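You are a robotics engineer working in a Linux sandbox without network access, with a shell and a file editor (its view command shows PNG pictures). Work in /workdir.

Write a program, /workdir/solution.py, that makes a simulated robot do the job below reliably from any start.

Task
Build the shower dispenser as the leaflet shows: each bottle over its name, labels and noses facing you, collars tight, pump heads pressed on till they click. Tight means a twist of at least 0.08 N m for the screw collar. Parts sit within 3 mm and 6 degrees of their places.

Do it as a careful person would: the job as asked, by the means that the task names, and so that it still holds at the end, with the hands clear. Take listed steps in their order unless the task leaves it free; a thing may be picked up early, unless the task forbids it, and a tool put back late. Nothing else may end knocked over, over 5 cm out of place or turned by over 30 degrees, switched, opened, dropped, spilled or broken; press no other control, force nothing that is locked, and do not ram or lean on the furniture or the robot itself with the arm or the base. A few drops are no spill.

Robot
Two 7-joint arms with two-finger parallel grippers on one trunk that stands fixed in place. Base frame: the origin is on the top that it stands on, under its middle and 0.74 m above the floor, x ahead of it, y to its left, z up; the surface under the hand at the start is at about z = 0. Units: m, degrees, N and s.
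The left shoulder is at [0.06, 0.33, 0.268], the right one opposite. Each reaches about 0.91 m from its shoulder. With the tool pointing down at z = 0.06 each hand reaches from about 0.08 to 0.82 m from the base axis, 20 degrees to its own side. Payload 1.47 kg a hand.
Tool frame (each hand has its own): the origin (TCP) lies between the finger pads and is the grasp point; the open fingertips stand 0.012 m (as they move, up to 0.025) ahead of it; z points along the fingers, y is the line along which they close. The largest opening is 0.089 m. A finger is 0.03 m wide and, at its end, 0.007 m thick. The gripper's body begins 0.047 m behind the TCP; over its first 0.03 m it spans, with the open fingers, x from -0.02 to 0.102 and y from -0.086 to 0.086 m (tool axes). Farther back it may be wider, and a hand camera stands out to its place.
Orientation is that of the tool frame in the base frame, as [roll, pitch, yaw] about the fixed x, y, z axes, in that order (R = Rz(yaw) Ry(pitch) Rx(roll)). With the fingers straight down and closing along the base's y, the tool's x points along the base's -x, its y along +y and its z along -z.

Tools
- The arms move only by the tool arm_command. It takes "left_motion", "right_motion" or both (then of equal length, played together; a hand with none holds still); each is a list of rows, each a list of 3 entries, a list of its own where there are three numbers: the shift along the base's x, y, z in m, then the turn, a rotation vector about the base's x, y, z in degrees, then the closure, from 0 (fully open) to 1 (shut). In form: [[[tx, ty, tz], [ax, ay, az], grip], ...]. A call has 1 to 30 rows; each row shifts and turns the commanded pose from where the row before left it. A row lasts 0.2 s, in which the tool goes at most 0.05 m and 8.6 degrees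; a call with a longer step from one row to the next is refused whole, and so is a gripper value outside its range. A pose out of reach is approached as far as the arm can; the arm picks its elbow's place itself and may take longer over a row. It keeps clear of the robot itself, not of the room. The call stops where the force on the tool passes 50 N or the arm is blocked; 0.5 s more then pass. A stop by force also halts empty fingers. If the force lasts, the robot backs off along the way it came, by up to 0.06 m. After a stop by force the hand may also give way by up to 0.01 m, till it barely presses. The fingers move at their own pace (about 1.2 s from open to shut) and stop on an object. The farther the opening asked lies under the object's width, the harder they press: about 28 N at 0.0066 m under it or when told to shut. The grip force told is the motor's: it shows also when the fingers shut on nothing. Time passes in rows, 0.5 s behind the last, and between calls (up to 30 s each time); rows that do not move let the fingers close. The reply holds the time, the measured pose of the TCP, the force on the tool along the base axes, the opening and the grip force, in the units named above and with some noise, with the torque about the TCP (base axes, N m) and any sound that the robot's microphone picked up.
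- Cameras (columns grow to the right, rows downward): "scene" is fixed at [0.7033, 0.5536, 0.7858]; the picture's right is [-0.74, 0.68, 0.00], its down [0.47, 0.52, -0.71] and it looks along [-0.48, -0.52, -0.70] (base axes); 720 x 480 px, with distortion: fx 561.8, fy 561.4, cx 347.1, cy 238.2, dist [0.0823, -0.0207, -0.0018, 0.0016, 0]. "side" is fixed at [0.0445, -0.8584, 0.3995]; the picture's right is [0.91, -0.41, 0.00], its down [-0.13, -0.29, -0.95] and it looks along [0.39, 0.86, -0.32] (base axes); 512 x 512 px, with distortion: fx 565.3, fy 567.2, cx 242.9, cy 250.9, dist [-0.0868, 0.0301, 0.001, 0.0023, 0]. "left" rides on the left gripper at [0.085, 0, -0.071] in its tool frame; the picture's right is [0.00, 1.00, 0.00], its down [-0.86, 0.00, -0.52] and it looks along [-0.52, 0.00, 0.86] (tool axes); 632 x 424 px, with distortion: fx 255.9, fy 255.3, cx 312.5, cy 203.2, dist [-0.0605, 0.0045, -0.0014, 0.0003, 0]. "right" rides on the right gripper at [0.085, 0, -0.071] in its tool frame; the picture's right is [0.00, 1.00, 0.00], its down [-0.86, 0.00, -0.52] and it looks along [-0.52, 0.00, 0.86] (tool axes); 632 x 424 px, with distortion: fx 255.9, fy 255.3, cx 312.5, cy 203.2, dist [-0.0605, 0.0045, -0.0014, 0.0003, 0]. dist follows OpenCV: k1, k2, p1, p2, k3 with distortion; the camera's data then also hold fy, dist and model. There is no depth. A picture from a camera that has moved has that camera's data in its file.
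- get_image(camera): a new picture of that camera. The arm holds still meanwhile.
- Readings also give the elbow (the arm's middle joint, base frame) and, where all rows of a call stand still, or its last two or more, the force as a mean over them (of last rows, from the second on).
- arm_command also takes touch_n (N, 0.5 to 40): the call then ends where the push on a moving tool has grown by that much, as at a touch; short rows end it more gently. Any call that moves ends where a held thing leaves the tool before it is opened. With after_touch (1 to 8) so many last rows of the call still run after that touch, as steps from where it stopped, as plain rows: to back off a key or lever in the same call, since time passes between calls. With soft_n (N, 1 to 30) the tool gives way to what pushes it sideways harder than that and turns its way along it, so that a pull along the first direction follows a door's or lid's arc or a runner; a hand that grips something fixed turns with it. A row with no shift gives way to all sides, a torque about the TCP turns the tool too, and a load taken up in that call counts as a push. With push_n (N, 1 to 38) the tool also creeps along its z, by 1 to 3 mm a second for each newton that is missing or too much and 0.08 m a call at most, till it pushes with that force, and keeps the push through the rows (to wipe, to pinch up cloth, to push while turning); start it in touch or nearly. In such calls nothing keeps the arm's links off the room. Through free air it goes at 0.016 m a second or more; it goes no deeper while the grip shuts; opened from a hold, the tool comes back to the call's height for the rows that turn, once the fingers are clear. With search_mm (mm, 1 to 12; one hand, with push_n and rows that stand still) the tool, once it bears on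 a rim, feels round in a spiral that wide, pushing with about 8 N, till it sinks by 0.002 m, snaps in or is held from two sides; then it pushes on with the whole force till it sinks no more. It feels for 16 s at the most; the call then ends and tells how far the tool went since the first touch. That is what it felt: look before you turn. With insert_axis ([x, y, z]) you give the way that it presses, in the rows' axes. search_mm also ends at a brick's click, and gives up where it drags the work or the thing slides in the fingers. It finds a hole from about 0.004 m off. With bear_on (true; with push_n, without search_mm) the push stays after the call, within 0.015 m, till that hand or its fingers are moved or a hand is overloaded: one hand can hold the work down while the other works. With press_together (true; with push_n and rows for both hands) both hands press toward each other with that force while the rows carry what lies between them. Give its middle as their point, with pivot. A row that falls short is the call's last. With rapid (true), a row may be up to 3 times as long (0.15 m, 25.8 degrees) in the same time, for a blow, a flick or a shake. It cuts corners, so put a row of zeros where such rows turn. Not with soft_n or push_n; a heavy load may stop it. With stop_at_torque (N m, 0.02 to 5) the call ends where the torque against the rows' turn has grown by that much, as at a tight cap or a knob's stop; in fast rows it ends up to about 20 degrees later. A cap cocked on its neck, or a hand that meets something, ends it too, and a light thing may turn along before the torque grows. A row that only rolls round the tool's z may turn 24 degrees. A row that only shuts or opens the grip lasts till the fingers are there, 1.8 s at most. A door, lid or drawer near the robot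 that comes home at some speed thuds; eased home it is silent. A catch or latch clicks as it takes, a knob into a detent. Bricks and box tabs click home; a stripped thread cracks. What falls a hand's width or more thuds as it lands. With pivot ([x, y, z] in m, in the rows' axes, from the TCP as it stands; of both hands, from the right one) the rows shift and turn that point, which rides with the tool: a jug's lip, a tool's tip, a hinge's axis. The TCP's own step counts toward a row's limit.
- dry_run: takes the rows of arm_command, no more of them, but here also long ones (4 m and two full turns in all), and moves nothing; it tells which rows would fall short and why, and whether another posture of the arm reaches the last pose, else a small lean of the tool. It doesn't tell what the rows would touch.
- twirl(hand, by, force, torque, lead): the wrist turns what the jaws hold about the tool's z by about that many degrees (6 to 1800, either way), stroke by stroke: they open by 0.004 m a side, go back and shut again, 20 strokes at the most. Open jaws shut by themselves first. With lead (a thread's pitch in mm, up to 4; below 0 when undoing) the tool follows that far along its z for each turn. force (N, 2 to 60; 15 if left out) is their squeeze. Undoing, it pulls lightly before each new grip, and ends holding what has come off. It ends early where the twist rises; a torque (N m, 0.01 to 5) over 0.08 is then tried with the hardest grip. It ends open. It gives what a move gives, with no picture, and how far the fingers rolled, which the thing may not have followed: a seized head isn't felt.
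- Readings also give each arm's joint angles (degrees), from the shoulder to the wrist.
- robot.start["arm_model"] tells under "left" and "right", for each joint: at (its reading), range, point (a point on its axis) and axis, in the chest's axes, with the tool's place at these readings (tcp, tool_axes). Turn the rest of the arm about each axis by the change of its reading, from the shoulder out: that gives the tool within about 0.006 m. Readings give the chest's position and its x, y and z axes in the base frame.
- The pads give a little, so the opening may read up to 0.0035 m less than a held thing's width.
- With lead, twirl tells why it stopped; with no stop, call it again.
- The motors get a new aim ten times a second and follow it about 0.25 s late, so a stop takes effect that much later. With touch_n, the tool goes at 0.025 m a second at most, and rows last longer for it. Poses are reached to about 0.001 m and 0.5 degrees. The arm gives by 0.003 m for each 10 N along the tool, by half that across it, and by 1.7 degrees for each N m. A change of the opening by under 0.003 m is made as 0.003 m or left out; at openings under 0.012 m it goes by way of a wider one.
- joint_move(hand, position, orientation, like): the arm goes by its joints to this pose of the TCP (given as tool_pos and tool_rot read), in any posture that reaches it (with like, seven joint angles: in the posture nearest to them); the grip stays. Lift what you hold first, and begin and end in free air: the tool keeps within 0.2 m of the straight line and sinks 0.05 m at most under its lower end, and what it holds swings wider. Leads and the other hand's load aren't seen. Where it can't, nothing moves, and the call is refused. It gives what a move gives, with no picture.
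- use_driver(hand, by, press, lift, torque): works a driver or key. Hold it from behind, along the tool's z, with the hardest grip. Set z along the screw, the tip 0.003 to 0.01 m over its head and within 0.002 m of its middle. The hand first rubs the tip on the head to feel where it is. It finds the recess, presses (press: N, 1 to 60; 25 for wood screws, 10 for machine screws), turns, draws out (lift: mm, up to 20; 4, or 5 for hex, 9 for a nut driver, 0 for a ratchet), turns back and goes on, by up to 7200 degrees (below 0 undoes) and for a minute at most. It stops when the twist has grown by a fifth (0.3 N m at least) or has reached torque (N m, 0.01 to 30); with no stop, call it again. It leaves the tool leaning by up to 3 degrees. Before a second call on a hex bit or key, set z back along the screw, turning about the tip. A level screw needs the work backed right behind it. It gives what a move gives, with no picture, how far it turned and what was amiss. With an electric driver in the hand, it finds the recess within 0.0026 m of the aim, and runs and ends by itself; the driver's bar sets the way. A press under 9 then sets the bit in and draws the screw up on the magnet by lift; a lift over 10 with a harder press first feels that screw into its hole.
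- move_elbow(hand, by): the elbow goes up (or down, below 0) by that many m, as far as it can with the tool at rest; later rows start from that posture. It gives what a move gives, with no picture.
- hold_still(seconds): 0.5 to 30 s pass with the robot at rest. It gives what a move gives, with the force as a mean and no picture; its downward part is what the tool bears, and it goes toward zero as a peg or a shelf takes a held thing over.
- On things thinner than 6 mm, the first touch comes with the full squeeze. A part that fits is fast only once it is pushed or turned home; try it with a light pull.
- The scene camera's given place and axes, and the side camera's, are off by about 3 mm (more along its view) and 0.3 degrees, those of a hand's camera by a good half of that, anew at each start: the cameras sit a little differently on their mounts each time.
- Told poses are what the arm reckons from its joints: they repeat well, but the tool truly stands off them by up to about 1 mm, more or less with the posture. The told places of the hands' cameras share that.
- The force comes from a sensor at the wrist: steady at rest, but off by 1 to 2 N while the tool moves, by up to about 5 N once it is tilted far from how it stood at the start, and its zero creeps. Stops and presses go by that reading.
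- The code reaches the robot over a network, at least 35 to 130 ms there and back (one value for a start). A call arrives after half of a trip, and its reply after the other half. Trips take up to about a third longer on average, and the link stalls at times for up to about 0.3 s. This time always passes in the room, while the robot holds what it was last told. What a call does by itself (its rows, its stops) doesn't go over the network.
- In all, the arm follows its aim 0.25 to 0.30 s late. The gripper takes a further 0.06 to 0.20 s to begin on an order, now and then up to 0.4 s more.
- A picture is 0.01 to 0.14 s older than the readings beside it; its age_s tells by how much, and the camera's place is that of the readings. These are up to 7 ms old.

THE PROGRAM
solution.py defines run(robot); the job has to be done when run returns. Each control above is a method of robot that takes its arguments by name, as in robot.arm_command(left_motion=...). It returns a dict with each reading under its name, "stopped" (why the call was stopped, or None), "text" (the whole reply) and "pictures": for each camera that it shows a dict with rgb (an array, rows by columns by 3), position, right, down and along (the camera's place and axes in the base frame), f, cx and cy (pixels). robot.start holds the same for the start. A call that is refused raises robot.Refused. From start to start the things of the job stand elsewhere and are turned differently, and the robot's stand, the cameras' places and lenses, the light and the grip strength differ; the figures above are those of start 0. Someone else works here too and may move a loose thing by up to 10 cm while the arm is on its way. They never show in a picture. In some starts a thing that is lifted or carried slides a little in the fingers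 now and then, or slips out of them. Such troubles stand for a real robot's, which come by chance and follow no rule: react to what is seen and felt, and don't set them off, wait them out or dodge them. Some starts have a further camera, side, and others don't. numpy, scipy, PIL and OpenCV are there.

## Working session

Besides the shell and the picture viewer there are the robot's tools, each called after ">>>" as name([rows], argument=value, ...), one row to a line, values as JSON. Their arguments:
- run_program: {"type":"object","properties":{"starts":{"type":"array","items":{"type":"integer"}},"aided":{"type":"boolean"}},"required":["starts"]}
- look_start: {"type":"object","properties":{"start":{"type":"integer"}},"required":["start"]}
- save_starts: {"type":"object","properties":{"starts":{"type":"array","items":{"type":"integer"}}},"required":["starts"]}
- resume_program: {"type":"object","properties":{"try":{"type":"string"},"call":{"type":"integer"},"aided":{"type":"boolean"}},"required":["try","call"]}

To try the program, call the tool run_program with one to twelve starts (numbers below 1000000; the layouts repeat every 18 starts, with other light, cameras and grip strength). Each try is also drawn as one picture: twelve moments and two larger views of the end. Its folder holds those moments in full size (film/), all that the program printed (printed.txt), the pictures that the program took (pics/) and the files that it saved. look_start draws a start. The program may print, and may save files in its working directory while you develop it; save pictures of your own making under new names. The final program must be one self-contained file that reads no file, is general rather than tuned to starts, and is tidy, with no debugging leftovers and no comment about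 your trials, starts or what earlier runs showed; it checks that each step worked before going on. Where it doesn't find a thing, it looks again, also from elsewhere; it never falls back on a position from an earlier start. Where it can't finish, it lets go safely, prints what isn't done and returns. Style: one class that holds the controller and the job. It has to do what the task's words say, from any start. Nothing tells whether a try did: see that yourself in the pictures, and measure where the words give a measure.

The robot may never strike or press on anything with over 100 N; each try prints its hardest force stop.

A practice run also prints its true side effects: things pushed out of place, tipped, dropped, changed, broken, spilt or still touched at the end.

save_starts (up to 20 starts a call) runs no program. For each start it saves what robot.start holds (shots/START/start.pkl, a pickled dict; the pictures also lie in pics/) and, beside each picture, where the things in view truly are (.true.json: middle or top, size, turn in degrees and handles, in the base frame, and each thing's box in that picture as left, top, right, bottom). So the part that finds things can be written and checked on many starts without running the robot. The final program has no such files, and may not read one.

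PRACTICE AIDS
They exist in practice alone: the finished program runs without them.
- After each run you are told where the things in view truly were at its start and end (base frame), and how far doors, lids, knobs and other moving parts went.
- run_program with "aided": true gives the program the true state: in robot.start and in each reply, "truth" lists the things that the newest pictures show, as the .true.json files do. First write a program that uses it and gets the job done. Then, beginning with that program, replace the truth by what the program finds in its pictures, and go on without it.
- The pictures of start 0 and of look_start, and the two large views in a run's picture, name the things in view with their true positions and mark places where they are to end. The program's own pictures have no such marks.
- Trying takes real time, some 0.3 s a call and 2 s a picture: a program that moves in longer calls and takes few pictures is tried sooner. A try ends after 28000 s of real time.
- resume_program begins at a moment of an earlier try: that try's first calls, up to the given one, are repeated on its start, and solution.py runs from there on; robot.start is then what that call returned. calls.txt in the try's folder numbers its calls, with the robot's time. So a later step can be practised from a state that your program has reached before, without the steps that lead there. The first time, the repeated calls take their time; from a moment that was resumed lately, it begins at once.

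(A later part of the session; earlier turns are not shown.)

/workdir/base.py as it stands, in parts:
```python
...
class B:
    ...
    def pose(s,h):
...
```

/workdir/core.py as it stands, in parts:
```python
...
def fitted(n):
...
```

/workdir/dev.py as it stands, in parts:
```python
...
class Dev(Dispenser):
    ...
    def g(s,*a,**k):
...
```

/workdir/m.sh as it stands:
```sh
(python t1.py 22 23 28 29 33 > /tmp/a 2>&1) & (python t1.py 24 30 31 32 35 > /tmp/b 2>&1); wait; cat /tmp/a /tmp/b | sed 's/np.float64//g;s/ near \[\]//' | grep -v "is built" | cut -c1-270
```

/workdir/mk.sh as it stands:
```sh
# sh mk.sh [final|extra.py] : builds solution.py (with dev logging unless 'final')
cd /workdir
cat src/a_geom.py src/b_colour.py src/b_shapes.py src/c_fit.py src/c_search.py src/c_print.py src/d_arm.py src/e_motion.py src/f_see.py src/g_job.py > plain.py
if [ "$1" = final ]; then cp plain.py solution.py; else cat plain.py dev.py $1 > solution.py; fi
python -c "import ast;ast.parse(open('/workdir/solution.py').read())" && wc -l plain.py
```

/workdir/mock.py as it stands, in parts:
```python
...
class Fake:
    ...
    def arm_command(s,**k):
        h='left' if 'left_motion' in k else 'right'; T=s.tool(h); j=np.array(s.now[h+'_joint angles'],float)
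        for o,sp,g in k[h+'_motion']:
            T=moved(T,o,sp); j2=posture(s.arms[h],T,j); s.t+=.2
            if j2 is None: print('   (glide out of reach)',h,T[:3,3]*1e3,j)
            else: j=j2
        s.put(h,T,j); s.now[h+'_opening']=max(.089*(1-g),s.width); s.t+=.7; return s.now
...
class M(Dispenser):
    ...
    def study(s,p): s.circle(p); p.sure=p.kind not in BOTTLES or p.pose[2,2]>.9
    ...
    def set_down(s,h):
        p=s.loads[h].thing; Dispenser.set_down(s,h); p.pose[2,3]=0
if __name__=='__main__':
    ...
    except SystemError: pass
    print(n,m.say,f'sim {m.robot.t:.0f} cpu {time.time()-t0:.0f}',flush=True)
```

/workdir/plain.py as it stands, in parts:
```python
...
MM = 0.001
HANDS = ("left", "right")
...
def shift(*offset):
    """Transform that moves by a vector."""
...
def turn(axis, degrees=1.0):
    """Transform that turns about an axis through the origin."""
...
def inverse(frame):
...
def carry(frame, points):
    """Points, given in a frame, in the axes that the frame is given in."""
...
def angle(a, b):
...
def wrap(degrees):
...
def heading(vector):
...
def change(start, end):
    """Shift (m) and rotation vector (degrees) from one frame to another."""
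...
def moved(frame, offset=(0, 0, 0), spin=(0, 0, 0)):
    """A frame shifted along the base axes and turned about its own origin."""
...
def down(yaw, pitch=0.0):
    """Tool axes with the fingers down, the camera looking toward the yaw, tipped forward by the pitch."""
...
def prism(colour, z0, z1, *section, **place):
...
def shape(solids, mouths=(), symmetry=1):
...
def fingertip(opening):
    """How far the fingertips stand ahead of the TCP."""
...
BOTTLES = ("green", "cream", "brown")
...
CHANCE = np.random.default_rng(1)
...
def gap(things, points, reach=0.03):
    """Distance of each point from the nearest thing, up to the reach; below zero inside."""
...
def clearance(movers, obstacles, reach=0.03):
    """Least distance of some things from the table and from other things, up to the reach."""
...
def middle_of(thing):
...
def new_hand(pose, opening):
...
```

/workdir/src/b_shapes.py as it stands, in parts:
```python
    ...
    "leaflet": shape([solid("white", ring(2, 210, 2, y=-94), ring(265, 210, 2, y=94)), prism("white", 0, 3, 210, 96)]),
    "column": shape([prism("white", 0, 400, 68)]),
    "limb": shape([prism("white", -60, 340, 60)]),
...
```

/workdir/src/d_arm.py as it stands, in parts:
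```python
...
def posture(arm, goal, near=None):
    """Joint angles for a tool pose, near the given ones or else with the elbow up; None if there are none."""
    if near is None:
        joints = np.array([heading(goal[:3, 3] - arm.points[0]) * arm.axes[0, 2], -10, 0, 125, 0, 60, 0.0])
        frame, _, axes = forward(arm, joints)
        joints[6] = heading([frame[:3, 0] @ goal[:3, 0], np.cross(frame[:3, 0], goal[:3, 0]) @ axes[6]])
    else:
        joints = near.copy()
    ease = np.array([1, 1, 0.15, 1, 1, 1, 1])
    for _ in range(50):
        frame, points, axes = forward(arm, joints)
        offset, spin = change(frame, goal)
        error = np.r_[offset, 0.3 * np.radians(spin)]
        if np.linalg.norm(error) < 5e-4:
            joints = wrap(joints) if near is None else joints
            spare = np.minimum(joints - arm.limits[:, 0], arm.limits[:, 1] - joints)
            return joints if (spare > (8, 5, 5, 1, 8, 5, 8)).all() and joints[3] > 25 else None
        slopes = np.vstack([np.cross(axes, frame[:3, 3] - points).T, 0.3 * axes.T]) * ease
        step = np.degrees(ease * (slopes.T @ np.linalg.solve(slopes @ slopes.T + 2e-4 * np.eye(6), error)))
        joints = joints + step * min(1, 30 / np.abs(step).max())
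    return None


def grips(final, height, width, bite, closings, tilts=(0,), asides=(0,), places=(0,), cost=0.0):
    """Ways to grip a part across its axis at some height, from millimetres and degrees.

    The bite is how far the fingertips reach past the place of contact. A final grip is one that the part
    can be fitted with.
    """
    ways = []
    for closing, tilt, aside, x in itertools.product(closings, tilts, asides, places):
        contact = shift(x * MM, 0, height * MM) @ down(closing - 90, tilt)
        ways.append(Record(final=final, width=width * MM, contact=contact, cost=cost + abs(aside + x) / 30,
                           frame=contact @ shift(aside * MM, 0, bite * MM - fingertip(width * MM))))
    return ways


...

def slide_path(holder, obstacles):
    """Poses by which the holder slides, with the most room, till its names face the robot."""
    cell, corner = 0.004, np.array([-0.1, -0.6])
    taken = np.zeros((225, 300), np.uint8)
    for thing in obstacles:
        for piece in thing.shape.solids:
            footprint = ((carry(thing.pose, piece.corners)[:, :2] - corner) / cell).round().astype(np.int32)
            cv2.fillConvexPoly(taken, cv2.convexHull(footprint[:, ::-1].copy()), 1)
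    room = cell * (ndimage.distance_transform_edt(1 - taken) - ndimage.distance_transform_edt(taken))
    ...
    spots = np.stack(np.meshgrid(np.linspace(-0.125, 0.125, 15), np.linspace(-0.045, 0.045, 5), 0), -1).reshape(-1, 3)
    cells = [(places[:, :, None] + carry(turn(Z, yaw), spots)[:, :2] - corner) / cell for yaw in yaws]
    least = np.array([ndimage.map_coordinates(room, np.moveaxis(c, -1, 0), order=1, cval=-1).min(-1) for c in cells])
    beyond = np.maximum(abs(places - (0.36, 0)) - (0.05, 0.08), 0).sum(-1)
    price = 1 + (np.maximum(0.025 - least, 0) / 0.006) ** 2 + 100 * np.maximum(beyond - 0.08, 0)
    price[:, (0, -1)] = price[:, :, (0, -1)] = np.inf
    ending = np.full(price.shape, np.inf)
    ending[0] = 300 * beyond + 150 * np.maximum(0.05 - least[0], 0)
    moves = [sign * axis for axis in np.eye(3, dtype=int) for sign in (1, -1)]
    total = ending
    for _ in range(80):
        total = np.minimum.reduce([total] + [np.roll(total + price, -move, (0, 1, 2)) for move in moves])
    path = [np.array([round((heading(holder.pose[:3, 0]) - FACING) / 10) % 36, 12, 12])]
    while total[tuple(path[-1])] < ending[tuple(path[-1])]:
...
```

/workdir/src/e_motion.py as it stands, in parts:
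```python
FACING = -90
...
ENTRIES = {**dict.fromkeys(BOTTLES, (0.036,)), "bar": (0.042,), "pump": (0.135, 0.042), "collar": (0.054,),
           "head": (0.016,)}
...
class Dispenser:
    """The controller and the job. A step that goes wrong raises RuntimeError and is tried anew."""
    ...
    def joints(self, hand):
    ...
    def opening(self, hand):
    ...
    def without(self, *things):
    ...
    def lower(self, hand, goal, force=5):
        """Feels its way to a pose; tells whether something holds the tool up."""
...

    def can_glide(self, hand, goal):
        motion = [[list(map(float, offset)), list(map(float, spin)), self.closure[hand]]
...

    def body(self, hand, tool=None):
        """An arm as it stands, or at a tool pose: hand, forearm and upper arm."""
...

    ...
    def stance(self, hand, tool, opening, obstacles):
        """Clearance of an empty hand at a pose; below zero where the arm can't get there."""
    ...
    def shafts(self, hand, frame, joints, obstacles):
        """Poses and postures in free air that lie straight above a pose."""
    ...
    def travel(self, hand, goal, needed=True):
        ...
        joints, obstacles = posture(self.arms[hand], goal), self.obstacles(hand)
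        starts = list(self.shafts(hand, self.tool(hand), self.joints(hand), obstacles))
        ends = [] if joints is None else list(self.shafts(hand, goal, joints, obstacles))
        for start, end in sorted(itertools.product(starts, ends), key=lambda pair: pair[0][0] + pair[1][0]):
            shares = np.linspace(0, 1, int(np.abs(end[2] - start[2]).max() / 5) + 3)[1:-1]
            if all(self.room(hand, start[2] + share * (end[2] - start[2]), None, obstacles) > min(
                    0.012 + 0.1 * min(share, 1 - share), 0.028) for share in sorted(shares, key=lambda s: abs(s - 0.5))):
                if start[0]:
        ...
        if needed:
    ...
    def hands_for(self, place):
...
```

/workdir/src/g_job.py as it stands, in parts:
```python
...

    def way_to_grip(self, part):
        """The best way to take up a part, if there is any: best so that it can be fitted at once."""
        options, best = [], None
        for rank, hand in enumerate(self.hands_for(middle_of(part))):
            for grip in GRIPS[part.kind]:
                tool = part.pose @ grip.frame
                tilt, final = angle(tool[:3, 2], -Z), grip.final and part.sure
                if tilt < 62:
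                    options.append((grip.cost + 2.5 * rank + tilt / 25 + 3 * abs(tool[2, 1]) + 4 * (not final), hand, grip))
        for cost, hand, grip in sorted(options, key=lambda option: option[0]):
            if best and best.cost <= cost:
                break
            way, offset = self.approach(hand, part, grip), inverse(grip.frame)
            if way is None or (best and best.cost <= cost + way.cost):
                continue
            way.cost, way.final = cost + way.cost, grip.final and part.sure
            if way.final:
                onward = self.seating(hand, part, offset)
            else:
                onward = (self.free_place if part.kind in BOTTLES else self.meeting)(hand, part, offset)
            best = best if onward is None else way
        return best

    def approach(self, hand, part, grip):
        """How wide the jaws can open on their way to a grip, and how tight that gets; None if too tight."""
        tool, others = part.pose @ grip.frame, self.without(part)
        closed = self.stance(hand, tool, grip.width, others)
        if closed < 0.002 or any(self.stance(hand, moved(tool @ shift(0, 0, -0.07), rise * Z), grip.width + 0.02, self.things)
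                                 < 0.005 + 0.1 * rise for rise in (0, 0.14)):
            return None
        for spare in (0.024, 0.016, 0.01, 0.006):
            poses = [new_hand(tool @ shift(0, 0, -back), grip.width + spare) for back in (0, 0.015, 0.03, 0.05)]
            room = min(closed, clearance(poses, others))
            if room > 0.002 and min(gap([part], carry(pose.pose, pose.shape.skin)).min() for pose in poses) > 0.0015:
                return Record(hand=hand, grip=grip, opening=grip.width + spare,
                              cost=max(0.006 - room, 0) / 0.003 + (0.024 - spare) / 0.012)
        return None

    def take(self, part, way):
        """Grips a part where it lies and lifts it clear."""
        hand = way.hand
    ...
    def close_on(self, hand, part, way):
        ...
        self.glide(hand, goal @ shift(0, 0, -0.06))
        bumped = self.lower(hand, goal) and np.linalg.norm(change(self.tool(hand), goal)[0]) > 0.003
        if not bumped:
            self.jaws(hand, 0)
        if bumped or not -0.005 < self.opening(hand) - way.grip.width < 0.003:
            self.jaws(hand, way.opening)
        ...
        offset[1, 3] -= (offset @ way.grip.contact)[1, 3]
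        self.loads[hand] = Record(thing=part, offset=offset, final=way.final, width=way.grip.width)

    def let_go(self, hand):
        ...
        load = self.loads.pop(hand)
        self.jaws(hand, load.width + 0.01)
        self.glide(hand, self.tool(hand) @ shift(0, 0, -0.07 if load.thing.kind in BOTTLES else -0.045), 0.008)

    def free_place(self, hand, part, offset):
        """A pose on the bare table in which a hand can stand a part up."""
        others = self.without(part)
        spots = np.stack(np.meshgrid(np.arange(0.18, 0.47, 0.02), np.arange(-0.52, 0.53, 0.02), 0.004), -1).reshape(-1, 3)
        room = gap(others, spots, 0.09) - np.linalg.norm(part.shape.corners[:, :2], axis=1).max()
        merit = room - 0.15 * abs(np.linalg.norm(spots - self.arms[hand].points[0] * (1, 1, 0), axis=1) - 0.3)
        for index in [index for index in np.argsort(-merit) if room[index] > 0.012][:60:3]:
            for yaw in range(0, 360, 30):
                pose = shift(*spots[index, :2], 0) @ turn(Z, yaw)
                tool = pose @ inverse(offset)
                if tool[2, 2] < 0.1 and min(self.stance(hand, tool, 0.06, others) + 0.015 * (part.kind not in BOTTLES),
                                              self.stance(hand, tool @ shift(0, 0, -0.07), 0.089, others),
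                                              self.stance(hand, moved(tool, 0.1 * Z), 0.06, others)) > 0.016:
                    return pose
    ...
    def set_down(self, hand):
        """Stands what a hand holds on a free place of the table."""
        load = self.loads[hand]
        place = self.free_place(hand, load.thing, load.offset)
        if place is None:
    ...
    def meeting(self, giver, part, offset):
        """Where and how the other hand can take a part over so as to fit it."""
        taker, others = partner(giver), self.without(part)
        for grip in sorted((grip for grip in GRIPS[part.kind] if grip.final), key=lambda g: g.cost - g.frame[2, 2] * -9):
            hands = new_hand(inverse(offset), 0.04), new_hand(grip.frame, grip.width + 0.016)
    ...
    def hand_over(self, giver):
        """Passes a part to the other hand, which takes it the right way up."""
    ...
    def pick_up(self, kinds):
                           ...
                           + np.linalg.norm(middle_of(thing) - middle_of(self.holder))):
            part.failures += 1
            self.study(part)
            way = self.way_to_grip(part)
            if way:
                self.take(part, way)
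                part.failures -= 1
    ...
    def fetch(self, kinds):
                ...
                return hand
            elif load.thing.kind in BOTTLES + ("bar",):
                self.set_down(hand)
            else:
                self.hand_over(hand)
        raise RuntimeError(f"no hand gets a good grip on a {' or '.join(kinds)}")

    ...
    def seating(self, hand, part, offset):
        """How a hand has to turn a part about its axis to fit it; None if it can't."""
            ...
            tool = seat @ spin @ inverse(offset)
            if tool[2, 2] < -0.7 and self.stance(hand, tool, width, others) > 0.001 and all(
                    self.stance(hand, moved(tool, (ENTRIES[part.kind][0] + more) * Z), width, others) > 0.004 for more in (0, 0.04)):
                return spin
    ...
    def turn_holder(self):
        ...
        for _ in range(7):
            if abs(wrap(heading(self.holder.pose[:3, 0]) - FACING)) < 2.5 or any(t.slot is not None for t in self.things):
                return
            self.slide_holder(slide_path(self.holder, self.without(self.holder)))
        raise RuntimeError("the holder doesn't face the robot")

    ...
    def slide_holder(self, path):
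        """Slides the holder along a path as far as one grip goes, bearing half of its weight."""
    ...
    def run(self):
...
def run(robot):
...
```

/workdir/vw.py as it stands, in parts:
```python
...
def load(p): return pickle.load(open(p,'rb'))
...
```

```bash
cd /workdir && python - <<'E'
s=open('src/d_arm.py').read()
a=s.index('def grips('); b=s.index('def slide_path')
s=s[:a]+'''def grips(final, cost, width, contacts, bites, closings, tilts=(0,), asides=(0,)):
    """Ways to grip a part across its axis, from millimetres and degrees; the first of each kind are the best.

    The bite is how far the fingertips reach past the place of contact. A final grip is one that the part
    can be fitted with.
    """
    ways = []
    for place, bite, closing, tilt, aside in itertools.product(contacts, bites, closings, tilts, asides):
        contact = shift(np.array(place) * MM) @ down(closing - 90, tilt)
        ways.append(Record(final=final, width=width * MM, contact=contact,
                           frame=contact @ shift(aside * MM, 0, bite * MM - fingertip(width * MM)),
                           cost=cost + (place != contacts[0]) + (bites[0] - bite) / 6 + abs(aside) / 20))
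    return ways


ROUND, SQUARE, LEANS = range(0, 360, 15), range(0, 360, 90), range(-30, 31, 10)
STEEP, FROM_BELOW = (-55, -42, 42, 55), (*range(70, 140, 15), 160, 180, -160, *range(-70, -140, -15))
BAR_PLACES = [(x, 0, 4) for x in (0, -66, 66)]
GRIPS = {
    **dict.fromkeys(BOTTLES, grips(True, 0, 46, [(0, 0, 100)], (23,), (90, 270), (0, 12, -12))
                    + grips(False, 0, 46, [(0, 0, 100)], (23,), (0, 180))
                    + grips(False, 1, 46, [(0, 0, z) for z in (70, 85, 55)], (9, 3, -6), SQUARE, (30, -30, *STEEP))
                    + grips(False, 4, 46, [(0, 0, 82)], (12, -2), SQUARE, (70, -70, 80, -80, 90, -90))),
    "bar": grips(True, 0, 40, BAR_PLACES, (6.5, 4.5, 2.3), (90, 270), LEANS[1:-1])
    + grips(True, 1, 40, BAR_PLACES, (0,), (90, 270), (30, -30, 38, -38)),
    "pump": grips(True, 0, 14, [(0, 0, 9)], (4.5,), ROUND) + grips(False, 0, 15, [(0, 0, -16)], (4, 1), SQUARE, FROM_BELOW),
    "collar": grips(True, 0, 32, [(0, 0, 15)], (9, 6, 3), ROUND, LEANS) + grips(False, 0, 32, [(0, 0, 18)], (5, 2), ROUND, STEEP)
    + grips(False, 0, 32, [(0, 0, 5)], (5, 2), ROUND, FROM_BELOW, (0, 9, -9)),
    "head": grips(True, 0, 24, [(0, 0, 17)], (9, 6, 3.5), (0, 180), LEANS)
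    + grips(True, 0.5, 24, [(0, 0, 17)], (8, 3.5), (20, -20, 160, 200), LEANS)
    + grips(False, 0, 24, [(0, 0, 17)], (4, 1), (0, 20, 40, -20, -40, 180, 160, 140, 200, 220), (*LEANS, *STEEP), (0, 8, -8))
    + grips(False, 1, 55, [(0, -15.5, 17)], (4, 1), (90, 270), (*LEANS, *STEEP))
    + grips(False, 0, 16, [(0, 0, 5)], (4.5, 2), ROUND, FROM_BELOW, (0, 6, -6, 10, -10)),
}


'''+s[b:]
open('src/d_arm.py','w').write(s)

s=open('src/g_job.py').read()
a=s.index('    def way_to_grip'); b=s.index('    def take(')
s=s[:a]+'''    def way_to_grip(self, part):
        """The best way to take up a part, if there is any: best so that it can be fitted at once."""
        options, best = [], None
        for rank, hand in enumerate(self.hands_for(middle_of(part))):
            for grip in GRIPS[part.kind]:
                tool = part.pose @ grip.frame
                tilt = angle(tool[:3, 2], -Z)
                for final in {False, grip.final and part.sure} if tilt < 62 else ():
                    options.append((grip.cost + 2.5 * rank + tilt / 25 + 3 * abs(tool[2, 1]) + 5 * (not final), hand, grip, final))
        for cost, hand, grip, final in sorted(options, key=lambda option: option[0]):
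            if best and best.cost <= cost:
                break
            way, offset = self.approach(hand, part, grip), inverse(grip.frame)
            if way and not (best and best.cost <= cost + way.cost):
                way.cost, way.final = cost + way.cost, final
                if self.seating(hand, part, offset) is not None if final else self.detour(hand, part, offset):
                    best = way
        return best

    def detour(self, hand, part, offset):
        """The move that gets a badly held part ready for a better grip, if there is any."""
        if part.kind != "pump" and self.free_place(hand, part, offset) is not None:
            return self.set_down
        return self.hand_over if part.kind in ("pump", "collar", "head") and self.meeting(hand, part, offset) else None

    def approach(self, hand, part, grip):
        """How wide the jaws can open on their way to a grip, and how tight that gets; None if too tight."""
        tool, others = part.pose @ grip.frame, self.without(part)
        shut = new_hand(tool, grip.width + 0.002)
        skin = carry(tool, shut.shape.skin)
        if skin[:, 2].min() < 0.002 or min(gap([part], skin).min(), gap([shut], carry(part.pose, part.shape.skin)).min()) < 0:
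            return None
        closed = self.stance(hand, tool, grip.width, others)
        if closed < 0.002 or any(self.stance(hand, moved(tool @ shift(0, 0, -0.07), rise * Z), grip.width + 0.02, self.things)
                                 < 0.004 + 0.1 * rise for rise in (0, 0.14)):
            return None
        for spare in (0.024, 0.016, 0.01, 0.006):
            poses = [new_hand(tool @ shift(0, 0, -back), grip.width + spare) for back in (0, 0.015, 0.03, 0.05)]
            room = min(closed, clearance(poses, others))
            if room > 0.002 and min(gap([part], carry(pose.pose, pose.shape.skin)).min() for pose in poses) > 0.001:
                return Record(hand=hand, grip=grip, opening=grip.width + spare,
                              cost=max(0.006 - room, 0) / 0.003 + (0.024 - spare) / 0.012)
        return None

'''+s[b:]
s=s.replace('''        others = self.without(part)
        spots =''','''        others = self.without(part)
        if clearance([new_hand(inverse(offset), 0.024)], []) < 0.002:
            return None
        spots =''')
s=s.replace('''                if tool[2, 2] < 0.1 and min(self.stance(hand, tool, 0.06, others) + 0.015 * (part.kind not in BOTTLES),
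                                              self.stance(hand, tool @ shift(0, 0, -0.07), 0.089, others),
                                              self.stance(hand, moved(tool, 0.1 * Z), 0.06, others)) > 0.016:''','''                if self.stance(hand, tool, 0.06, others) > 0.001 and all(
                        self.stance(hand, above, 0.089, others) > 0.016
                        for above in (tool @ shift(0, 0, -0.07), moved(tool, 0.025 * Z), moved(tool, 0.15 * Z))):''')
s=s.replace('''            elif load.thing.kind in BOTTLES + ("bar",):
                self.set_down(hand)
            else:
                self.hand_over(hand)
''','''            else:
                (self.detour(hand, load.thing, load.offset) or self.set_down)(hand)
''')
s=s.replace("key=lambda g: g.cost - g.frame[2, 2] * -9)","key=lambda g: g.cost + 9 * g.frame[2, 2])")
open('src/g_job.py','w').write(s)
s=open('mock.py').read()
s=s.replace("print('   (glide out of reach)',h,T[:3,3]*1e3,j)","s.bad=getattr(s,'bad',0)+1").replace("f'sim {m.robot.t","f'bad {getattr(m.robot,\"bad\",0)} sim {m.robot.t")
open('mock.py','w').write(s)
s=open('t1.py').read()
s=s.replace("f'sim {m.robot.t","f'bad {getattr(m.robot,\"bad\",0)} sim {m.robot.t")
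open('t1.py','w').write(s)
E
sh mk.sh; sh m.sh
```

```text
1607 plain.py
22  Hr2/2 grL0 brL0 crL7* crL0 baL1 puR1 puR0 puR0 coR2 coR1 coR1 heR0 heR0 heR6* bad 15 sim 1328 cpu 18
  part head [ 198.5 -337.4   10.8] z [-9.8  1.8  0.8]
   right 808 ik 274 [((5.0), 'pump board', 'fin0 t30 f30 back20 '), ((4.8), 'table', 'fin0 t18 f30 back16 '), ((3.8), 'table', 'fin0 t31 f30 back17 ')]
   left 808 ik 370 [((5.3), 'pump board', 'fin0 t11 f30 back15 '), ((5.2), 'pump board', 'fin0 t15 f30 back-1000 '), ((4.8), 'table', 'fin0 t18 f30 back16 ')]
Trouble: there is no way to grip a head.
23  Hr17/17 grL0 crL0 brL0 baL2 puR1 puR0 puR0 coR2 coR1 coR2 heR0 heR0 heNONE bad 0 sim 1212 cpu 32
  part green [475.  165.2  23.1] z [ 8.9  4.6 -0. ]
   left 66 ik 0 [((-3.9), 'brown', 'fin0 t10 f30 back25 '), ((-3.9), 'brown', 'fin0 t10 f30 back24 '), ((-3.9), 'brown', 'fin0 t0 f30 back30 ')]
   right 66 ik 58 [((-3.9), 'brown', 'fin0 t10 f30 back25 '), ((-3.9), 'brown', 'fin0 t10 f30 back24 '), ((-3.9), 'brown', 'fin0 t0 f30 back30 ')]
28  crL0 grNONE brL11* brL0 grL7* grL0 baL0 puR0 puR0 puR1 coR3 coR1 coL4 heR3 heR0 heR0 bad 0 sim 1341 cpu 21
29  Hl7/7 brL2 crL1 grL10* grL0 baL2 puR0 puR0 puR0 coR2 coR3 coR2 heR1 heR1 heR1 bad 0 sim 1316 cpu 18
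  travel right [219.   45.8 214.7] [ 75.5 -14.6   0.5 137.2 -23.6  54.5 -91.9] [ 240. -500.  380.] [-43.4 -43.1   0.  127.8  -0.   95.3  16.6] [] [(0.0), (0.04), (0.08), (0.12), (0.16), (0.2), (0.24)]
Trouble: the right arm finds no free way.
33  brL0 grL0 crL0 baL3 puR1 puR1 puR0 coR4[4s] coR2 bad 0 sim 811 cpu 14
  part head [ 242.3 -330.2    7.8] z [-7.4 -6.2  2.6]
   right 868 ik 234 [((1.9), 'table', 'fin0 t28 f30 back16 '), ((-0.3), 'table', 'fin0 t28 f30 back17 '), ((-0.8), 'pump board', 'fin0 t28 f30 back13 ')]
   left 868 ik 390 [((3.0), 'table', 'fin0 t14 f30 back8 '), ((3.0), 'table', 'fin0 t14 f30 back8 '), ((2.6), 'table', 'fin0 t14 f30 back3 ')]
Trouble: there is no way to grip a head.
24  Hr13/13 grL0 crL0 brL8* brL0 baL0 puR1 puR0 puR0 coR1 coR1 coR3 heR1 heR0 heNONE bad 0 sim 1262 cpu 29
30  Hr24/24 grL0 brL0 crL0 baL0 puR1 puR1 puR1 coR1 coR2 coR2 heR2 heR6* heR0 heR5* bad 0 sim 1340 cpu 20
31  Hl16/16 grL0 crL0 brL0 baL0 puR1 puR0 puR0 coR2 coR1 coR6* coR0 heR9*[4s] heR0 heR0 heR6* bad 0 sim 1410 cpu 23
32  Hr15/15 crL0 grL7* grL0 brL8* brL0 baL0 puR0 puR0 puR0 coR3 coR1 coR2 heR1 heR0 heR0 bad 0 sim 1379 cpu 20
35  Hr4/4 crL0 brL0 grL0 baL0 puR1 puR0 puR1 coR2 coR2 coR2 heR0 heR0 heR5* bad 0 sim 1281 cpu 16
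```

```bash
cd /workdir && cat > t2.py <<'E'
from t1b import *
for n in (23,24):
    m=M(Fake()); m.T=fitted(n)[0]; m.say=''
    try: m.run()
    except SystemError: pass
    p=[t for t in m.things if t.kind=='head' and t.slot is None][0]; print(p.pose[:3]*10, carry(p.pose,p.shape.skin)[:,2].min())
    k=0
    for h in HANDS:
      for g in GRIPS['head']:
        tool=p.pose@g.frame
        if angle(tool[:3,2],-Z)>=62: continue
        w=m.approach(h,p,g)
        if w and k<12:
            k+=1; off=inverse(g.frame); gs=[]
            for g2 in GRIPS['head']:
                if g2.final:
                    hands = new_hand(inverse(off), 0.04), new_hand(g2.frame, g2.width + 0.016)
                    gs.append(gap(hands[:1], carry(hands[1].pose, hands[1].shape.skin)).min())
            print(h,g.width,g.frame[:3,2]*10,g.frame[:3,1]*10,g.frame[:3,3]*1e3,'best gap %.1f'%(max(gs)*1e3),bool(m.meeting(h,p,off)))
E
echo "from mock import *
import warnings; warnings.simplefilter('ignore')" > t1b.py; python t2.py
```

```text
Trouble: there is no way to grip a head.
[[ 0.6  1.9 -9.8  2.1]
 [-0.8  9.8  1.8 -3.2]
 [ 9.9  0.7  0.8  0.1]] -0.00010994086105924582
Trouble: there is no way to grip a head.
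[[-0.3  6.7 -7.4  2.6]
 [-3.5 -7.  -6.2 -3.3]
 [-9.4  2.3  2.6  0.1]] -0.0011008610494740133
```

```bash
cd /workdir && python - <<'E'
s=open('src/d_arm.py').read()
s=s.replace("ways.append(Record(final=final, width=width * MM, contact=contact,","ways.append(Record(final=final, rest=None, width=width * MM, contact=contact,")
s=s.replace("(4, 1), SQUARE, FROM_BELOW),","(4, 1), ROUND, FROM_BELOW, (0, 4, -4)),")
s=s.replace("(8, 5, 5, 1, 8, 5, 8)","(8, 5, 5, 2, 8, 5, 8)")
s=s.replace('''def slide_path''','''def pinches(part):
    """Rough grips on a small part, whichever way it lies: good enough to lay it down elsewhere."""
    rest = moved(part.pose, -part.pose[:3, 3])
    rest[2, 3] = -carry(rest, part.shape.corners)[:, 2].min()
    ways = []
    for yaw, pitch, roll in itertools.product(range(0, 360, 20), (0, 15, -15, 30, -30), (0, 15, -15, 28, -28)):
        axes = shift(part.shape.middle * Z) @ inverse(moved(rest, -rest[:3, 3])) @ down(yaw, pitch) @ turn(X, roll)
        local = carry(inverse(axes), part.shape.skin)
        span = local[abs(local[:, 0]) < 0.017, 1]
        width, contact = np.ptp(span), axes @ shift(0, (span.min() + span.max()) / 2, 0)
        ways += [Record(final=False, rest=rest, width=width, contact=contact, cost=width / 0.003 - bite / 0.003,
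                        frame=contact @ shift(0, 0, bite - fingertip(width))) for bite in (0.005, 0.002) if width < 0.036]
    return ways


def slide_path''')
open('src/d_arm.py','w').write(s)

s=open('src/g_job.py').read()
s=s.replace('''        options, best = [], None
        for rank, hand in enumerate(self.hands_for(middle_of(part))):
            for grip in GRIPS[part.kind]:
                tool = part.pose @ grip.frame
                tilt = angle(tool[:3, 2], -Z)
                for final in {False, grip.final and part.sure} if tilt < 62 else ():
                    options.append((grip.cost + 2.5 * rank + tilt / 25 + 3 * abs(tool[2, 1]) + 5 * (not final), hand, grip, final))
''','''        options, best = [], None
        for grip in GRIPS[part.kind] + (pinches(part) if part.kind in ("collar", "head") else []):
            tool = part.pose @ grip.frame
            tilt = angle(tool[:3, 2], -Z)
            cost = grip.cost + tilt / 25 + 3 * abs(tool[2, 1]) + CHANCE.uniform(0, 2 * part.failures)
            options += [(cost + 3 * rank + 5 * (not final), hand, grip, final) for final in {False, grip.final and part.sure}
                        for rank, hand in enumerate(self.hands_for(middle_of(part))) if tilt < 62]
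''')
s=s.replace("if final else self.detour(hand, part, offset):","if final else self.detour(hand, part, offset, grip.rest):")
s=s.replace('''    def detour(self, hand, part, offset):''','''    def detour(self, hand, part, offset, rest):''')
s=s.replace("self.free_place(hand, part, offset) is not None","self.free_place(hand, part, offset, rest) is not None")
s=s.replace('''        return self.hand_over if part.kind in ("pump", "collar", "head") and self.meeting(hand, part, offset) else None
''','''        if rest is None and part.kind in ("pump", "collar", "head") and self.meeting(hand, part, offset):
            return self.hand_over
        return None
''')
s=s.replace("self.detour(hand, load.thing, load.offset)","self.detour(hand, load.thing, load.offset, load.grip.rest)")
s=s.replace('''    def free_place(self, hand, part, offset):
        """A pose on the bare table in which a hand can stand a part up."""
        others = self.without(part)
        if clearance([new_hand(inverse(offset), 0.024)], []) < 0.002:''','''    def free_place(self, hand, part, offset, rest):
        """A pose on the bare table in which a hand can put a part down: upright, if no other rest is given."""
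        others, rest = self.without(part), np.eye(4) if rest is None else rest
        if clearance([new_hand(rest @ inverse(offset), 0.024)], []) < 0.0015:''')
s=s.replace("pose = shift(*spots[index, :2], 0) @ turn(Z, yaw)","pose = shift(*spots[index, :2], 0) @ turn(Z, yaw) @ rest")
s=s.replace("self.free_place(hand, load.thing, load.offset)","self.free_place(hand, load.thing, load.offset, load.grip.rest)")
s=s.replace("final=way.final, width=way.grip.width)","final=way.final, grip=way.grip)").replace("load.width + 0.01","load.grip.width + 0.01")
s=s.replace('''        bumped = self.lower(hand, goal) and np.linalg.norm(change(self.tool(hand), goal)[0]) > 0.003
''','''        self.lower(hand, goal)
        bumped = np.linalg.norm(change(self.tool(hand), goal)[0]) > 0.003
''')
s=s.replace("not -0.005 < self.opening(hand) - way.grip.width < 0.003:","not (way.grip.width - 0.005 if way.grip.rest is None else 0.01) < self.opening(hand) < way.grip.width + 0.003:")
s=s.replace('''            part.failures += 1
            self.study(part)
            way = self.way_to_grip(part)
            if way:''','''            self.study(part)
            way = self.way_to_grip(part)
            part.failures += 1
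            if way:''')
s=s.replace('''            if tool[2, 2] < -0.7 and self.stance(hand, tool, width, others) > 0.001 and all(
                    self.stance(hand, moved(tool, (ENTRIES[part.kind][0] + more) * Z), width, others) > 0.004 for more in (0, 0.04)):''','''            hover = moved(tool, ENTRIES[part.kind][0] * Z)
            if tool[2, 2] < -0.7 and all(self.stance(hand, pose, width, others) > least for pose, least in (
                    (tool, 0.001), (hover, 0.004), (moved(hover @ shift(0, 0, -0.05), 0.05 * Z), 0.019))):''')
s=s.replace('''            if abs(wrap(heading(self.holder.pose[:3, 0]) - FACING)) < 2.5 or any(t.slot is not None for t in self.things):
                return
            self.slide_holder(slide_path(self.holder, self.without(self.holder)))
''','''            path = slide_path(self.holder, self.without(self.holder))
            offset, spin = change(self.holder.pose, path[-1])
            if (abs(spin[2]) < 2.5 and np.linalg.norm(offset) < 0.04) or any(t.slot is not None for t in self.things):
                return
            self.slide_holder(path)
''')
open('src/g_job.py','w').write(s)

s=open('src/e_motion.py').read()
a=s.index('    def can_glide'); b=s.index('    def body')
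s=s[:a]+s[b:]
s=s.replace('''        starts = list(self.shafts(hand, self.tool(hand), self.joints(hand), obstacles))
''','''        starts = list(self.shafts(hand, self.tool(hand), self.joints(hand), obstacles))
        least = 0.012 if starts else min(self.room(hand, self.joints(hand)) - 0.006, 0.012)
        starts = starts or [(0, self.tool(hand), self.joints(hand))]
''').replace("0.012 + 0.1 * min(share","least + 0.1 * min(share")
open('src/e_motion.py','w').write(s)
s=open('mock.py').read()
s=s.replace("Dispenser.set_down(s,h); p.pose[2,3]=0","r=s.loads[h].grip.rest; Dispenser.set_down(s,h); p.pose[2,3]=0 if r is None else r[2,3]; s.say+='s' if r is None else 'P'")
open('mock.py','w').write(s)
E
sh mk.sh; sh m.sh
```

```text
1625 plain.py
22  Hr2/2 grL0 brL0 crL7*s crL0 baL1 puR1 puR0 puR0 coR3 coR1 coR1 heR0 heR0 heR6* bad 0 sim 1322 cpu 18
  part head [ 198.5 -337.4   10.8] z [-9.8  1.8  0.8]
   right 808 ik 284 [((5.0), 'pump board', 'fin0 t30 f30 back20 '), ((4.8), 'table', 'fin0 t18 f30 back16 '), ((3.8), 'table', 'fin0 t31 f30 back17 ')]
   left 808 ik 370 [((5.3), 'pump board', 'fin0 t11 f30 back15 '), ((5.2), 'pump board', 'fin0 t15 f30 back-1000 '), ((4.8), 'table', 'fin0 t18 f30 back16 ')]
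Trouble: there is no way to grip a head.
23  Hr17/17 grL0 crL0 brL0 baL2 puR1 puR0 puR0 coR3 coR1 coR2 heR0 heR0 heNONE bad 0 sim 1214 cpu 33
  part green [475.  165.2  23.1] z [ 8.9  4.6 -0. ]
   left 66 ik 0 [((-3.9), 'brown', 'fin0 t10 f30 back25 '), ((-3.9), 'brown', 'fin0 t10 f30 back24 '), ((-3.9), 'brown', 'fin0 t0 f30 back30 ')]
   right 66 ik 58 [((-3.9), 'brown', 'fin0 t10 f30 back25 '), ((-3.9), 'brown', 'fin0 t10 f30 back24 '), ((-3.9), 'brown', 'fin0 t0 f30 back30 ')]
28  crL0 grNONE brL11*s brL0 grL9*s grL1 baL0 puR0 puR0 puR1 coR3 coR1 coL5 heR3 heR0 heR0 bad 17 sim 1328 cpu 21
29  Hl7/7 brL2 crL1 grL10*s grL0 baL2 puR0 puR0 puR0 coR2 coR3 coR2 heR1 heR1 heR1 bad 0 sim 1295 cpu 21
  part head [ 363.5 -124.9   10.4] z [-0.4 -0.1 10. ]
   right 802 ik 112 [((0.8), 'pump board', 'fin0 t8 f30 back17 '), ((0.7), 'pump board', 'fin0 t8 f30 back17 '), ((-0.3), 'pump board', 'fin0 t18 f30 back21 ')]
   left 802 ik 100 [((0.8), 'pump board', 'fin0 t8 f30 back17 '), ((0.7), 'pump board', 'fin0 t8 f30 back17 '), ((-0.3), 'pump board', 'fin0 t18 f30 back21 ')]
  part head [ 363.5 -124.9   10.4] z [-0.4 -0.1 10. ]
   right 802 ik 112 [((0.8), 'pump board', 'fin0 t8 f30 back17 '), ((0.7), 'pump board', 'fin0 t8 f30 back17 '), ((-0.3), 'pump board', 'fin0 t18 f30 back21 ')]
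   left 802 ik 100 [((0.8), 'pump board', 'fin0 t8 f30 back17 '), ((0.7), 'pump board', 'fin0 t8 f30 back17 '), ((-0.3), 'pump board', 'fin0 t18 f30 back21 ')]
Trouble: there is no way to grip a head.
33  Hl6/6 brL0 grL0 crL0 baL3 puR1 puR1 puR0 coR2 coR2 coR2 heNONE[6s] heR0 heR2 heNONE[7s] bad 0 sim 1217 cpu 71
24  Hr13/13 grL0 crL0 brL8*s brL0 baL0 puR1 puR0 puR0 coR1 coR1 coR3 heR1 heR0 heR15*P heR7* bad 0 sim 1389 cpu 17
30  Hr24/24 grL0 brL0 crL0 baL0 puR1 puR1 puR1 coR1 coR2 coR2 heR3 heR6*s heR0 heR5* bad 0 sim 1337 cpu 19
31  Hl16/16 grL0 crL0 brL0 baL0 puR1 puR0 puR0 coR2 coR1 coR6*s coR0 heR9*[3s]s heR0 heR0 heR6* bad 0 sim 1411 cpu 24
32  Hr15/15 crL0 grL7*s grL0 brL8*s brL0 baL0 puR0 puR0 puR0 coR3 coR1 coR2 heR1 heR0 heR0 bad 0 sim 1379 cpu 21
35  Hr4/4 crL0 brL0 grL0 baL0 puR1 puR0 puR1 coR2 coR2 coR2 heR0 heR0 heR5* bad 0 sim 1279 cpu 18
```

```bash
cd /workdir && cat > t2.py <<'E'
from t1b import *
m=M(Fake()); m.T=fitted(23)[0]; m.say=''
try: m.run()
except SystemError: pass
p=[t for t in m.things if t.kind=='head' and t.slot is None][0]; o=m.without(p)
print([(t.kind,middle_of(t)*1e3,heading(t.pose[:3,0]).round()) for t in o if t.kind in('pump board','holder')])
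for h in HANDS:
    R=[]
    for g in pinches(p):
        tool=p.pose@g.frame; j=posture(m.arms[h],tool)
        if j is None: continue
        shut=new_hand(tool,g.width+.002); sk=carry(tool,shut.shape.skin)
        R.append(np.r_[np.array([m.stance(h,tool,g.width,o),gap([p],sk).min(),gap([shut],carry(p.pose,p.shape.skin)).min(),g.width]+[m.stance(h,moved(tool@shift(0,0,-.07),r*Z),g.width+.02,m.things) for r in(0,.14)])*1e3,angle(tool[:3,2],-Z),tool[2,1]*10])
    R=np.array(R); print(h,len(R)); print(R[np.argsort(-R[:,0])][:7])
E
python t2.py
```

```text
Trouble: there is no way to grip a head.
[('holder', array([311.1,  25.1,  67.5]), np.float64(-90.0)), ('pump board', array([ 320.4, -230.2,   64.7]), np.float64(-90.0))]
left 314
[[ 4.2 -0.8  0.8 27.4  3.4  5.5 15.   2.6]
 [ 3.1 -1.   1.1 27.7  1.9  7.   0.   0. ]
 [ 3.1 -2.2  1.1 27.7  1.2  7.   0.   0. ]
 [ 2.5 -1.   1.1 35.8  2.2  3.1  0.   0. ]
 [ 2.5 -1.   1.1 35.8  2.2  3.1  0.  -0. ]
 [ 2.5  1.3  1.1 28.8  8.7 11.8  0.   0. ]
 [ 2.5 -0.3  0.9 27.2 -0.4 -0.4  0.  -0. ]]
right 174
[[ 1.1 -0.8  0.8 27.5 30.  30.  28.  -4.7]
 [-0.7  0.8  0.8 23.3 30.  30.  30.  -0. ]
 [-1.   1.4  1.2 28.7 13.7 30.  21.1 -2.5]
 [-1.   3.8  1.2 28.7 30.  30.  21.1  2.5]
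 [-1.1  1.9  1.1 28.8  6.4 30.  30.   0. ]
 [-1.1  1.3  1.1 28.8  5.2 30.  30.   0. ]
 [-1.1  1.4  0.8 23.3 30.  30.  30.  -0. ]]
```

```bash
cd /workdir && python - <<'E'
s=open('src/d_arm.py').read()
s=s.replace("for bite in (0.005, 0.002) if width < 0.036]","\n                 for bite, widest in ((0.005, 0.036), (0.002, 0.036), (-0.002, 0.0238)) if width < widest]").replace("fingertip(width))) \n","fingertip(width)))\n")
a=s.index('def slide_path')
s=s[:a]+'''def floor_room(things, points):
    """How far points lie from the footprints of some things."""
    cell, corner = 0.004, np.array([-0.1, -0.6])
    taken = np.zeros((225, 300), np.uint8)
    taken[0, 0] = 1
    for thing in things:
        for piece in thing.shape.solids:
            footprint = ((carry(thing.pose, piece.corners)[:, :2] - corner) / cell).round().astype(np.int32)
            cv2.fillConvexPoly(taken, cv2.convexHull(footprint[:, ::-1].copy()), 1)
    room = cell * (ndimage.distance_transform_edt(1 - taken) - ndimage.distance_transform_edt(taken))
    return ndimage.map_coordinates(room, np.moveaxis((points - corner) / cell, -1, 0), order=1, cval=-1)


def slide_path(holder, obstacles):
    """Poses by which the holder slides, with the most room, till it stands well with its names to the robot."""
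    steps, yaws = np.arange(-12, 13) * 0.015, FACING + np.arange(0, 360, 10)
    places = holder.pose[:2, 3] + np.stack(np.meshgrid(steps, steps, indexing="ij"), -1)
    spots = np.stack(np.meshgrid(np.linspace(-0.125, 0.125, 15), np.linspace(-0.045, 0.045, 5), 0), -1).reshape(-1, 3)
    covered = np.array([places[:, :, None] + carry(turn(Z, yaw), spots)[:, :2] for yaw in yaws])
    least = floor_room(obstacles, covered).min(-1)
    beyond = np.maximum(abs(places - (0.36, 0)) - (0.05, 0.08), 0).sum(-1)
    price = 1 + (np.maximum(0.025 - least, 0) / 0.006) ** 2 + 100 * np.maximum(beyond - 0.08, 0)
    price[:, (0, -1)] = price[:, :, (0, -1)] = np.inf
    ending = np.full(price.shape, np.inf)
    ending[0] = 300 * beyond + 150 * np.maximum(0.05 - least[0], 0)
    for kinds, wanted in ((("collar", "head"), 0.11), (BOTTLES + ("leaflet",), 0.07)):
        room = floor_room([thing for thing in obstacles if thing.kind in kinds], covered[0]).min(-1)
        ending[0] += (np.maximum(wanted - room, 0) / 0.012) ** 2
'''+s[s.index('    moves = [sign'):]
open('src/d_arm.py','w').write(s)
s=open('src/b_shapes.py').read()
s=s.replace('''"column": shape([prism("white", 0, 400, 68)]),''','''"column": shape([prism("white", 0, 15, 66), prism("white", 15, 200, 55), prism("white", 200, 350, 66)]),''')
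open('src/b_shapes.py','w').write(s)
E
sh mk.sh; sh m.sh
```

```text
1635 plain.py
22  Hr3/3 grL0 brL0 crL7*s crL0 baL1 puR1 puR0 puR0 coR3 coR1 coR1 heR0 heR0 heR6* bad 0 sim 1312 cpu 21
  travel left [212.9 -12.7 214. ] [ 67.  -13.6   0.  132.7  -2.1  65.5 -22. ] [185.3  88.7 102.8] [  68.5  -22.7    0.3  161.   -12.5   48.4 -142.1] [(0.0), (0.04), (0.08), (0.12), (0.16), (0.2), (0.24), (0.28)] [(0.04), (0.08), (0.12), (0.16), (0.2), (0.24), (0.28)]
Trouble: the left arm finds no free way.
23  Hr18/18 grL0 crL0 brL0 baL2 puR1 puR0 puR0 coR2 coR1 coR2 heR0 heR0 heL18*P heL7* bad 0 sim 1262 cpu 24
  part green [475.  165.2  23.1] z [ 8.9  4.6 -0. ]
   left 66 ik 0 [((-3.9), 'brown', 'fin0 t10 f30 back25 '), ((-3.9), 'brown', 'fin0 t10 f30 back24 '), ((-3.9), 'brown', 'fin0 t0 f30 back30 ')]
   right 66 ik 58 [((-3.9), 'brown', 'fin0 t10 f30 back25 '), ((-3.9), 'brown', 'fin0 t10 f30 back24 '), ((-3.9), 'brown', 'fin0 t0 f30 back30 ')]
28  Hr7/7 crL0 grNONE brL11*s brL0 grL8*s grL1 baL0 puR0 puR0 puR1 coR1 coR1 coL5 heR1 heR0 heR0 bad 0 sim 1368 cpu 22
29  Hl4/4 brL2 crL1 grL10*s grL0 baL2 puR0 puR0 puR0 coR2 coR3 coR2 heR0 heR1 heR1 bad 0 sim 1302 cpu 20
  part head [ 363.5 -124.9   10.4] z [-0.4 -0.1 10. ]
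   right 802 ik 112 [((0.8), 'pump board', 'fin0 t8 f30 back17 '), ((0.7), 'pump board', 'fin0 t8 f30 back17 '), ((-0.3), 'pump board', 'fin0 t18 f30 back21 ')]
   left 802 ik 100 [((0.8), 'pump board', 'fin0 t8 f30 back17 '), ((0.7), 'pump board', 'fin0 t8 f30 back17 '), ((-0.3), 'pump board', 'fin0 t18 f30 back21 ')]
  part head [ 363.5 -124.9   10.4] z [-0.4 -0.1 10. ]
   right 802 ik 112 [((0.8), 'pump board', 'fin0 t8 f30 back17 '), ((0.7), 'pump board', 'fin0 t8 f30 back17 '), ((-0.3), 'pump board', 'fin0 t18 f30 back21 ')]
   left 802 ik 100 [((0.8), 'pump board', 'fin0 t8 f30 back17 '), ((0.7), 'pump board', 'fin0 t8 f30 back17 '), ((-0.3), 'pump board', 'fin0 t18 f30 back21 ')]
Trouble: there is no way to grip a head.
33  Hl6/6 brL0 grL0 crL0 baL3 puR1 puR1 puR0 coR2 coR2 coR2 heNONE[6s] heR0 heR2 heNONE[6s] bad 0 sim 1203 cpu 71
24  Hr14/14 grL0 crL0 brL8*s brL0 baL0 puR1 puR0 puR0 coR1 coR1 coR3 heR1 heR0 heR15*P heR7* bad 0 sim 1387 cpu 19
30  Hr25/25 brL0 grL0 crL0 baL0 puR1 puR1 puR1 coR0 coR2 coR2 heR3 heR2 heR5* bad 0 sim 1272 cpu 19
31  Hl16/16 grL0 crL0 brL0 baL0 puR1 puR0 puR0 coR2 coR1 coR1 heR2 heR0 heR6* bad 0 sim 1309 cpu 19
32  Hr19/19 crL0 grL7*s grL0 brL8*s brL0 baL0 puR0 puR0 puR0 coR2 coR1 coR2 heR1 heR0 heR0 bad 0 sim 1378 cpu 21
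35  Hr8/8 crL0 brL0 grL0 baL0 puR1 puR0 puR1 coR2 coR2 coR2 heR1 heR0 heR5* bad 0 sim 1288 cpu 18
```

>>> run_program(starts=[1,2], aided=true)

```text
start 1: the program ran to its end; ended at 1314 s after 541 calls; force stops 0; side effects: none; picture: runs/010_start1/film.png
truly, at the start (base frame, m): slate holder middle [0.281, 0.089, 0.068], turned -86.0 degrees; square green bottle middle [0.384, 0.456, 0.068], turned 43.0 degrees; square cream bottle middle [0.3, 0.475, 0.076], turned -90.0 degrees; square brown bottle middle [0.316, 0.294, 0.076], turned 107.0 degrees; locking bar middle [0.215, 0.39, 0.02], turned -90.0 degrees; dip-tube pump middle [0.34, -0.125, 0.088], turned -90.0 degrees; dip-tube pump middle [0.34, -0.18, 0.088], turned -90.0 degrees; dip-tube pump middle [0.34, -0.235, 0.088], turned -90.0 degrees; screw collar middle [0.262, -0.076, 0.016], turned 171.0 degrees; pump head middle [0.202, -0.125, 0.019], turned -90.0 degrees; screw collar middle [0.27, -0.18, 0.019], turned -90.0 degrees; pump head middle [0.191, -0.06, 0.01], turned 173.0 degrees; screw collar middle [0.278, -0.267, 0.019], turned 14.0 degrees; pump head middle [0.182, -0.244, 0.019], turned 142.0 degrees; dispenser leaflet middle [0.504, 0.066, 0.133], turned -87.0 degrees; pump board middle [0.27, -0.18, 0.065], turned -90.0 degrees
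truly, at the end (base frame, m): slate holder middle [0.303, 0.105, 0.068], turned -91.0 degrees; square green bottle middle [0.304, 0.17, 0.082], turned -91.0 degrees; square cream bottle middle [0.303, 0.105, 0.082], turned -90.0 degrees; square brown bottle middle [0.301, 0.038, 0.082], turned -90.0 degrees; locking bar middle [0.303, 0.104, 0.125], turned 89.0 degrees; dip-tube pump middle [0.304, 0.17, 0.107], turned 168.0 degrees; dip-tube pump middle [0.303, 0.104, 0.107], turned -174.0 degrees; dip-tube pump middle [0.301, 0.038, 0.107], turned 4.0 degrees; screw collar middle [0.304, 0.17, 0.143], turned 116.0 degrees; pump head middle [0.202, -0.125, 0.019], turned -90.0 degrees; screw collar middle [0.303, 0.105, 0.143], turned -77.0 degrees; pump head middle [0.289, 0.171, 0.183], turned -95.0 degrees; screw collar middle [0.301, 0.038, 0.143], turned 74.0 degrees; pump head middle [0.183, -0.244, 0.019], turned 142.0 degrees; bottle board middle [0.26, 0.39, 0.008], turned -90.0 degrees
Trouble: a head didn't click.
Trouble: a head didn't click.
Trouble: a head didn't click.
Not done: head, head, head

start 2: the program ran to its end; ended at 534 s after 269 calls; force stops 0; side effects: none; picture: runs/010_start2/film.png
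truly, at the start (base frame, m): slate holder middle [0.262, -0.01, 0.068], turned -42.0 degrees; square green bottle middle [0.394, 0.261, 0.068], turned -129.0 degrees; square cream bottle middle [0.278, 0.205, 0.076], turned -22.0 degrees; square brown bottle middle [0.289, 0.315, 0.076], turned -84.0 degrees; locking bar middle [0.204, 0.306, 0.02], turned -84.0 degrees; dip-tube pump middle [0.34, -0.225, 0.088], turned -90.0 degrees; dip-tube pump middle [0.34, -0.28, 0.088], turned -90.0 degrees; dip-tube pump middle [0.34, -0.335, 0.088], turned -90.0 degrees; screw collar middle [0.27, -0.225, 0.019], turned -90.0 degrees; pump head middle [0.191, -0.221, 0.019], turned -73.0 degrees; screw collar middle [0.27, -0.28, 0.019], turned -90.0 degrees; pump head middle [0.202, -0.28, 0.019], turned -90.0 degrees; screw collar middle [0.264, -0.356, 0.019], turned -112.0 degrees; pump head middle [0.202, -0.335, 0.019], turned -90.0 degrees; dispenser leaflet middle [0.519, -0.052, 0.133], turned -90.0 degrees; yellow t-shirt middle [0.506, -0.442, 0.031], its own corners (two of the hem, then the upper outer ends) [[0.474, -0.453, 0.009], [0.5, -0.46, 0.001], [0.564, -0.528, 0.001], [0.479, -0.342, 0.002]], the middle of its top edge [0.549, -0.425, 0.002], 22% lying open
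truly, at the end (base frame, m): slate holder middle [0.387, 0.003, 0.068], turned -90.0 degrees; square green bottle middle [0.386, 0.069, 0.082], turned -90.0 degrees; square cream bottle middle [0.367, 0.163, 0.027], turned 96.0 degrees; square brown bottle middle [0.387, -0.063, 0.082], turned -90.0 degrees; locking bar middle [0.204, 0.306, 0.02], turned -84.0 degrees; dip-tube pump middle [0.34, -0.225, 0.088], turned -90.0 degrees; dip-tube pump middle [0.34, -0.28, 0.088], turned -90.0 degrees; dip-tube pump middle [0.34, -0.335, 0.088], turned -90.0 degrees; screw collar middle [0.27, -0.225, 0.019], turned -90.0 degrees; pump head middle [0.191, -0.221, 0.019], turned -73.0 degrees; screw collar middle [0.27, -0.28, 0.019], turned -90.0 degrees; pump head middle [0.202, -0.28, 0.019], turned -90.0 degrees; screw collar middle [0.264, -0.356, 0.019], turned -112.0 degrees; pump head middle [0.202, -0.335, 0.019], turned -90.0 degrees; pump board middle [0.27, -0.28, 0.065], turned -90.0 degrees; bottle board middle [0.249, 0.311, 0.008], turned -84.0 degrees
Trouble: the holder isn't where it was.
Trouble: the cream slipped out of the left hand.
Trouble: there is no way to grip a green or cream or brown.
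Trouble: there is no way to grip a green or cream or brown.
Trouble: there is no way to grip a green or cream or brown.
Not done: bottle, bar, pump, pump, pump, collar, collar, collar, head, head, head
```

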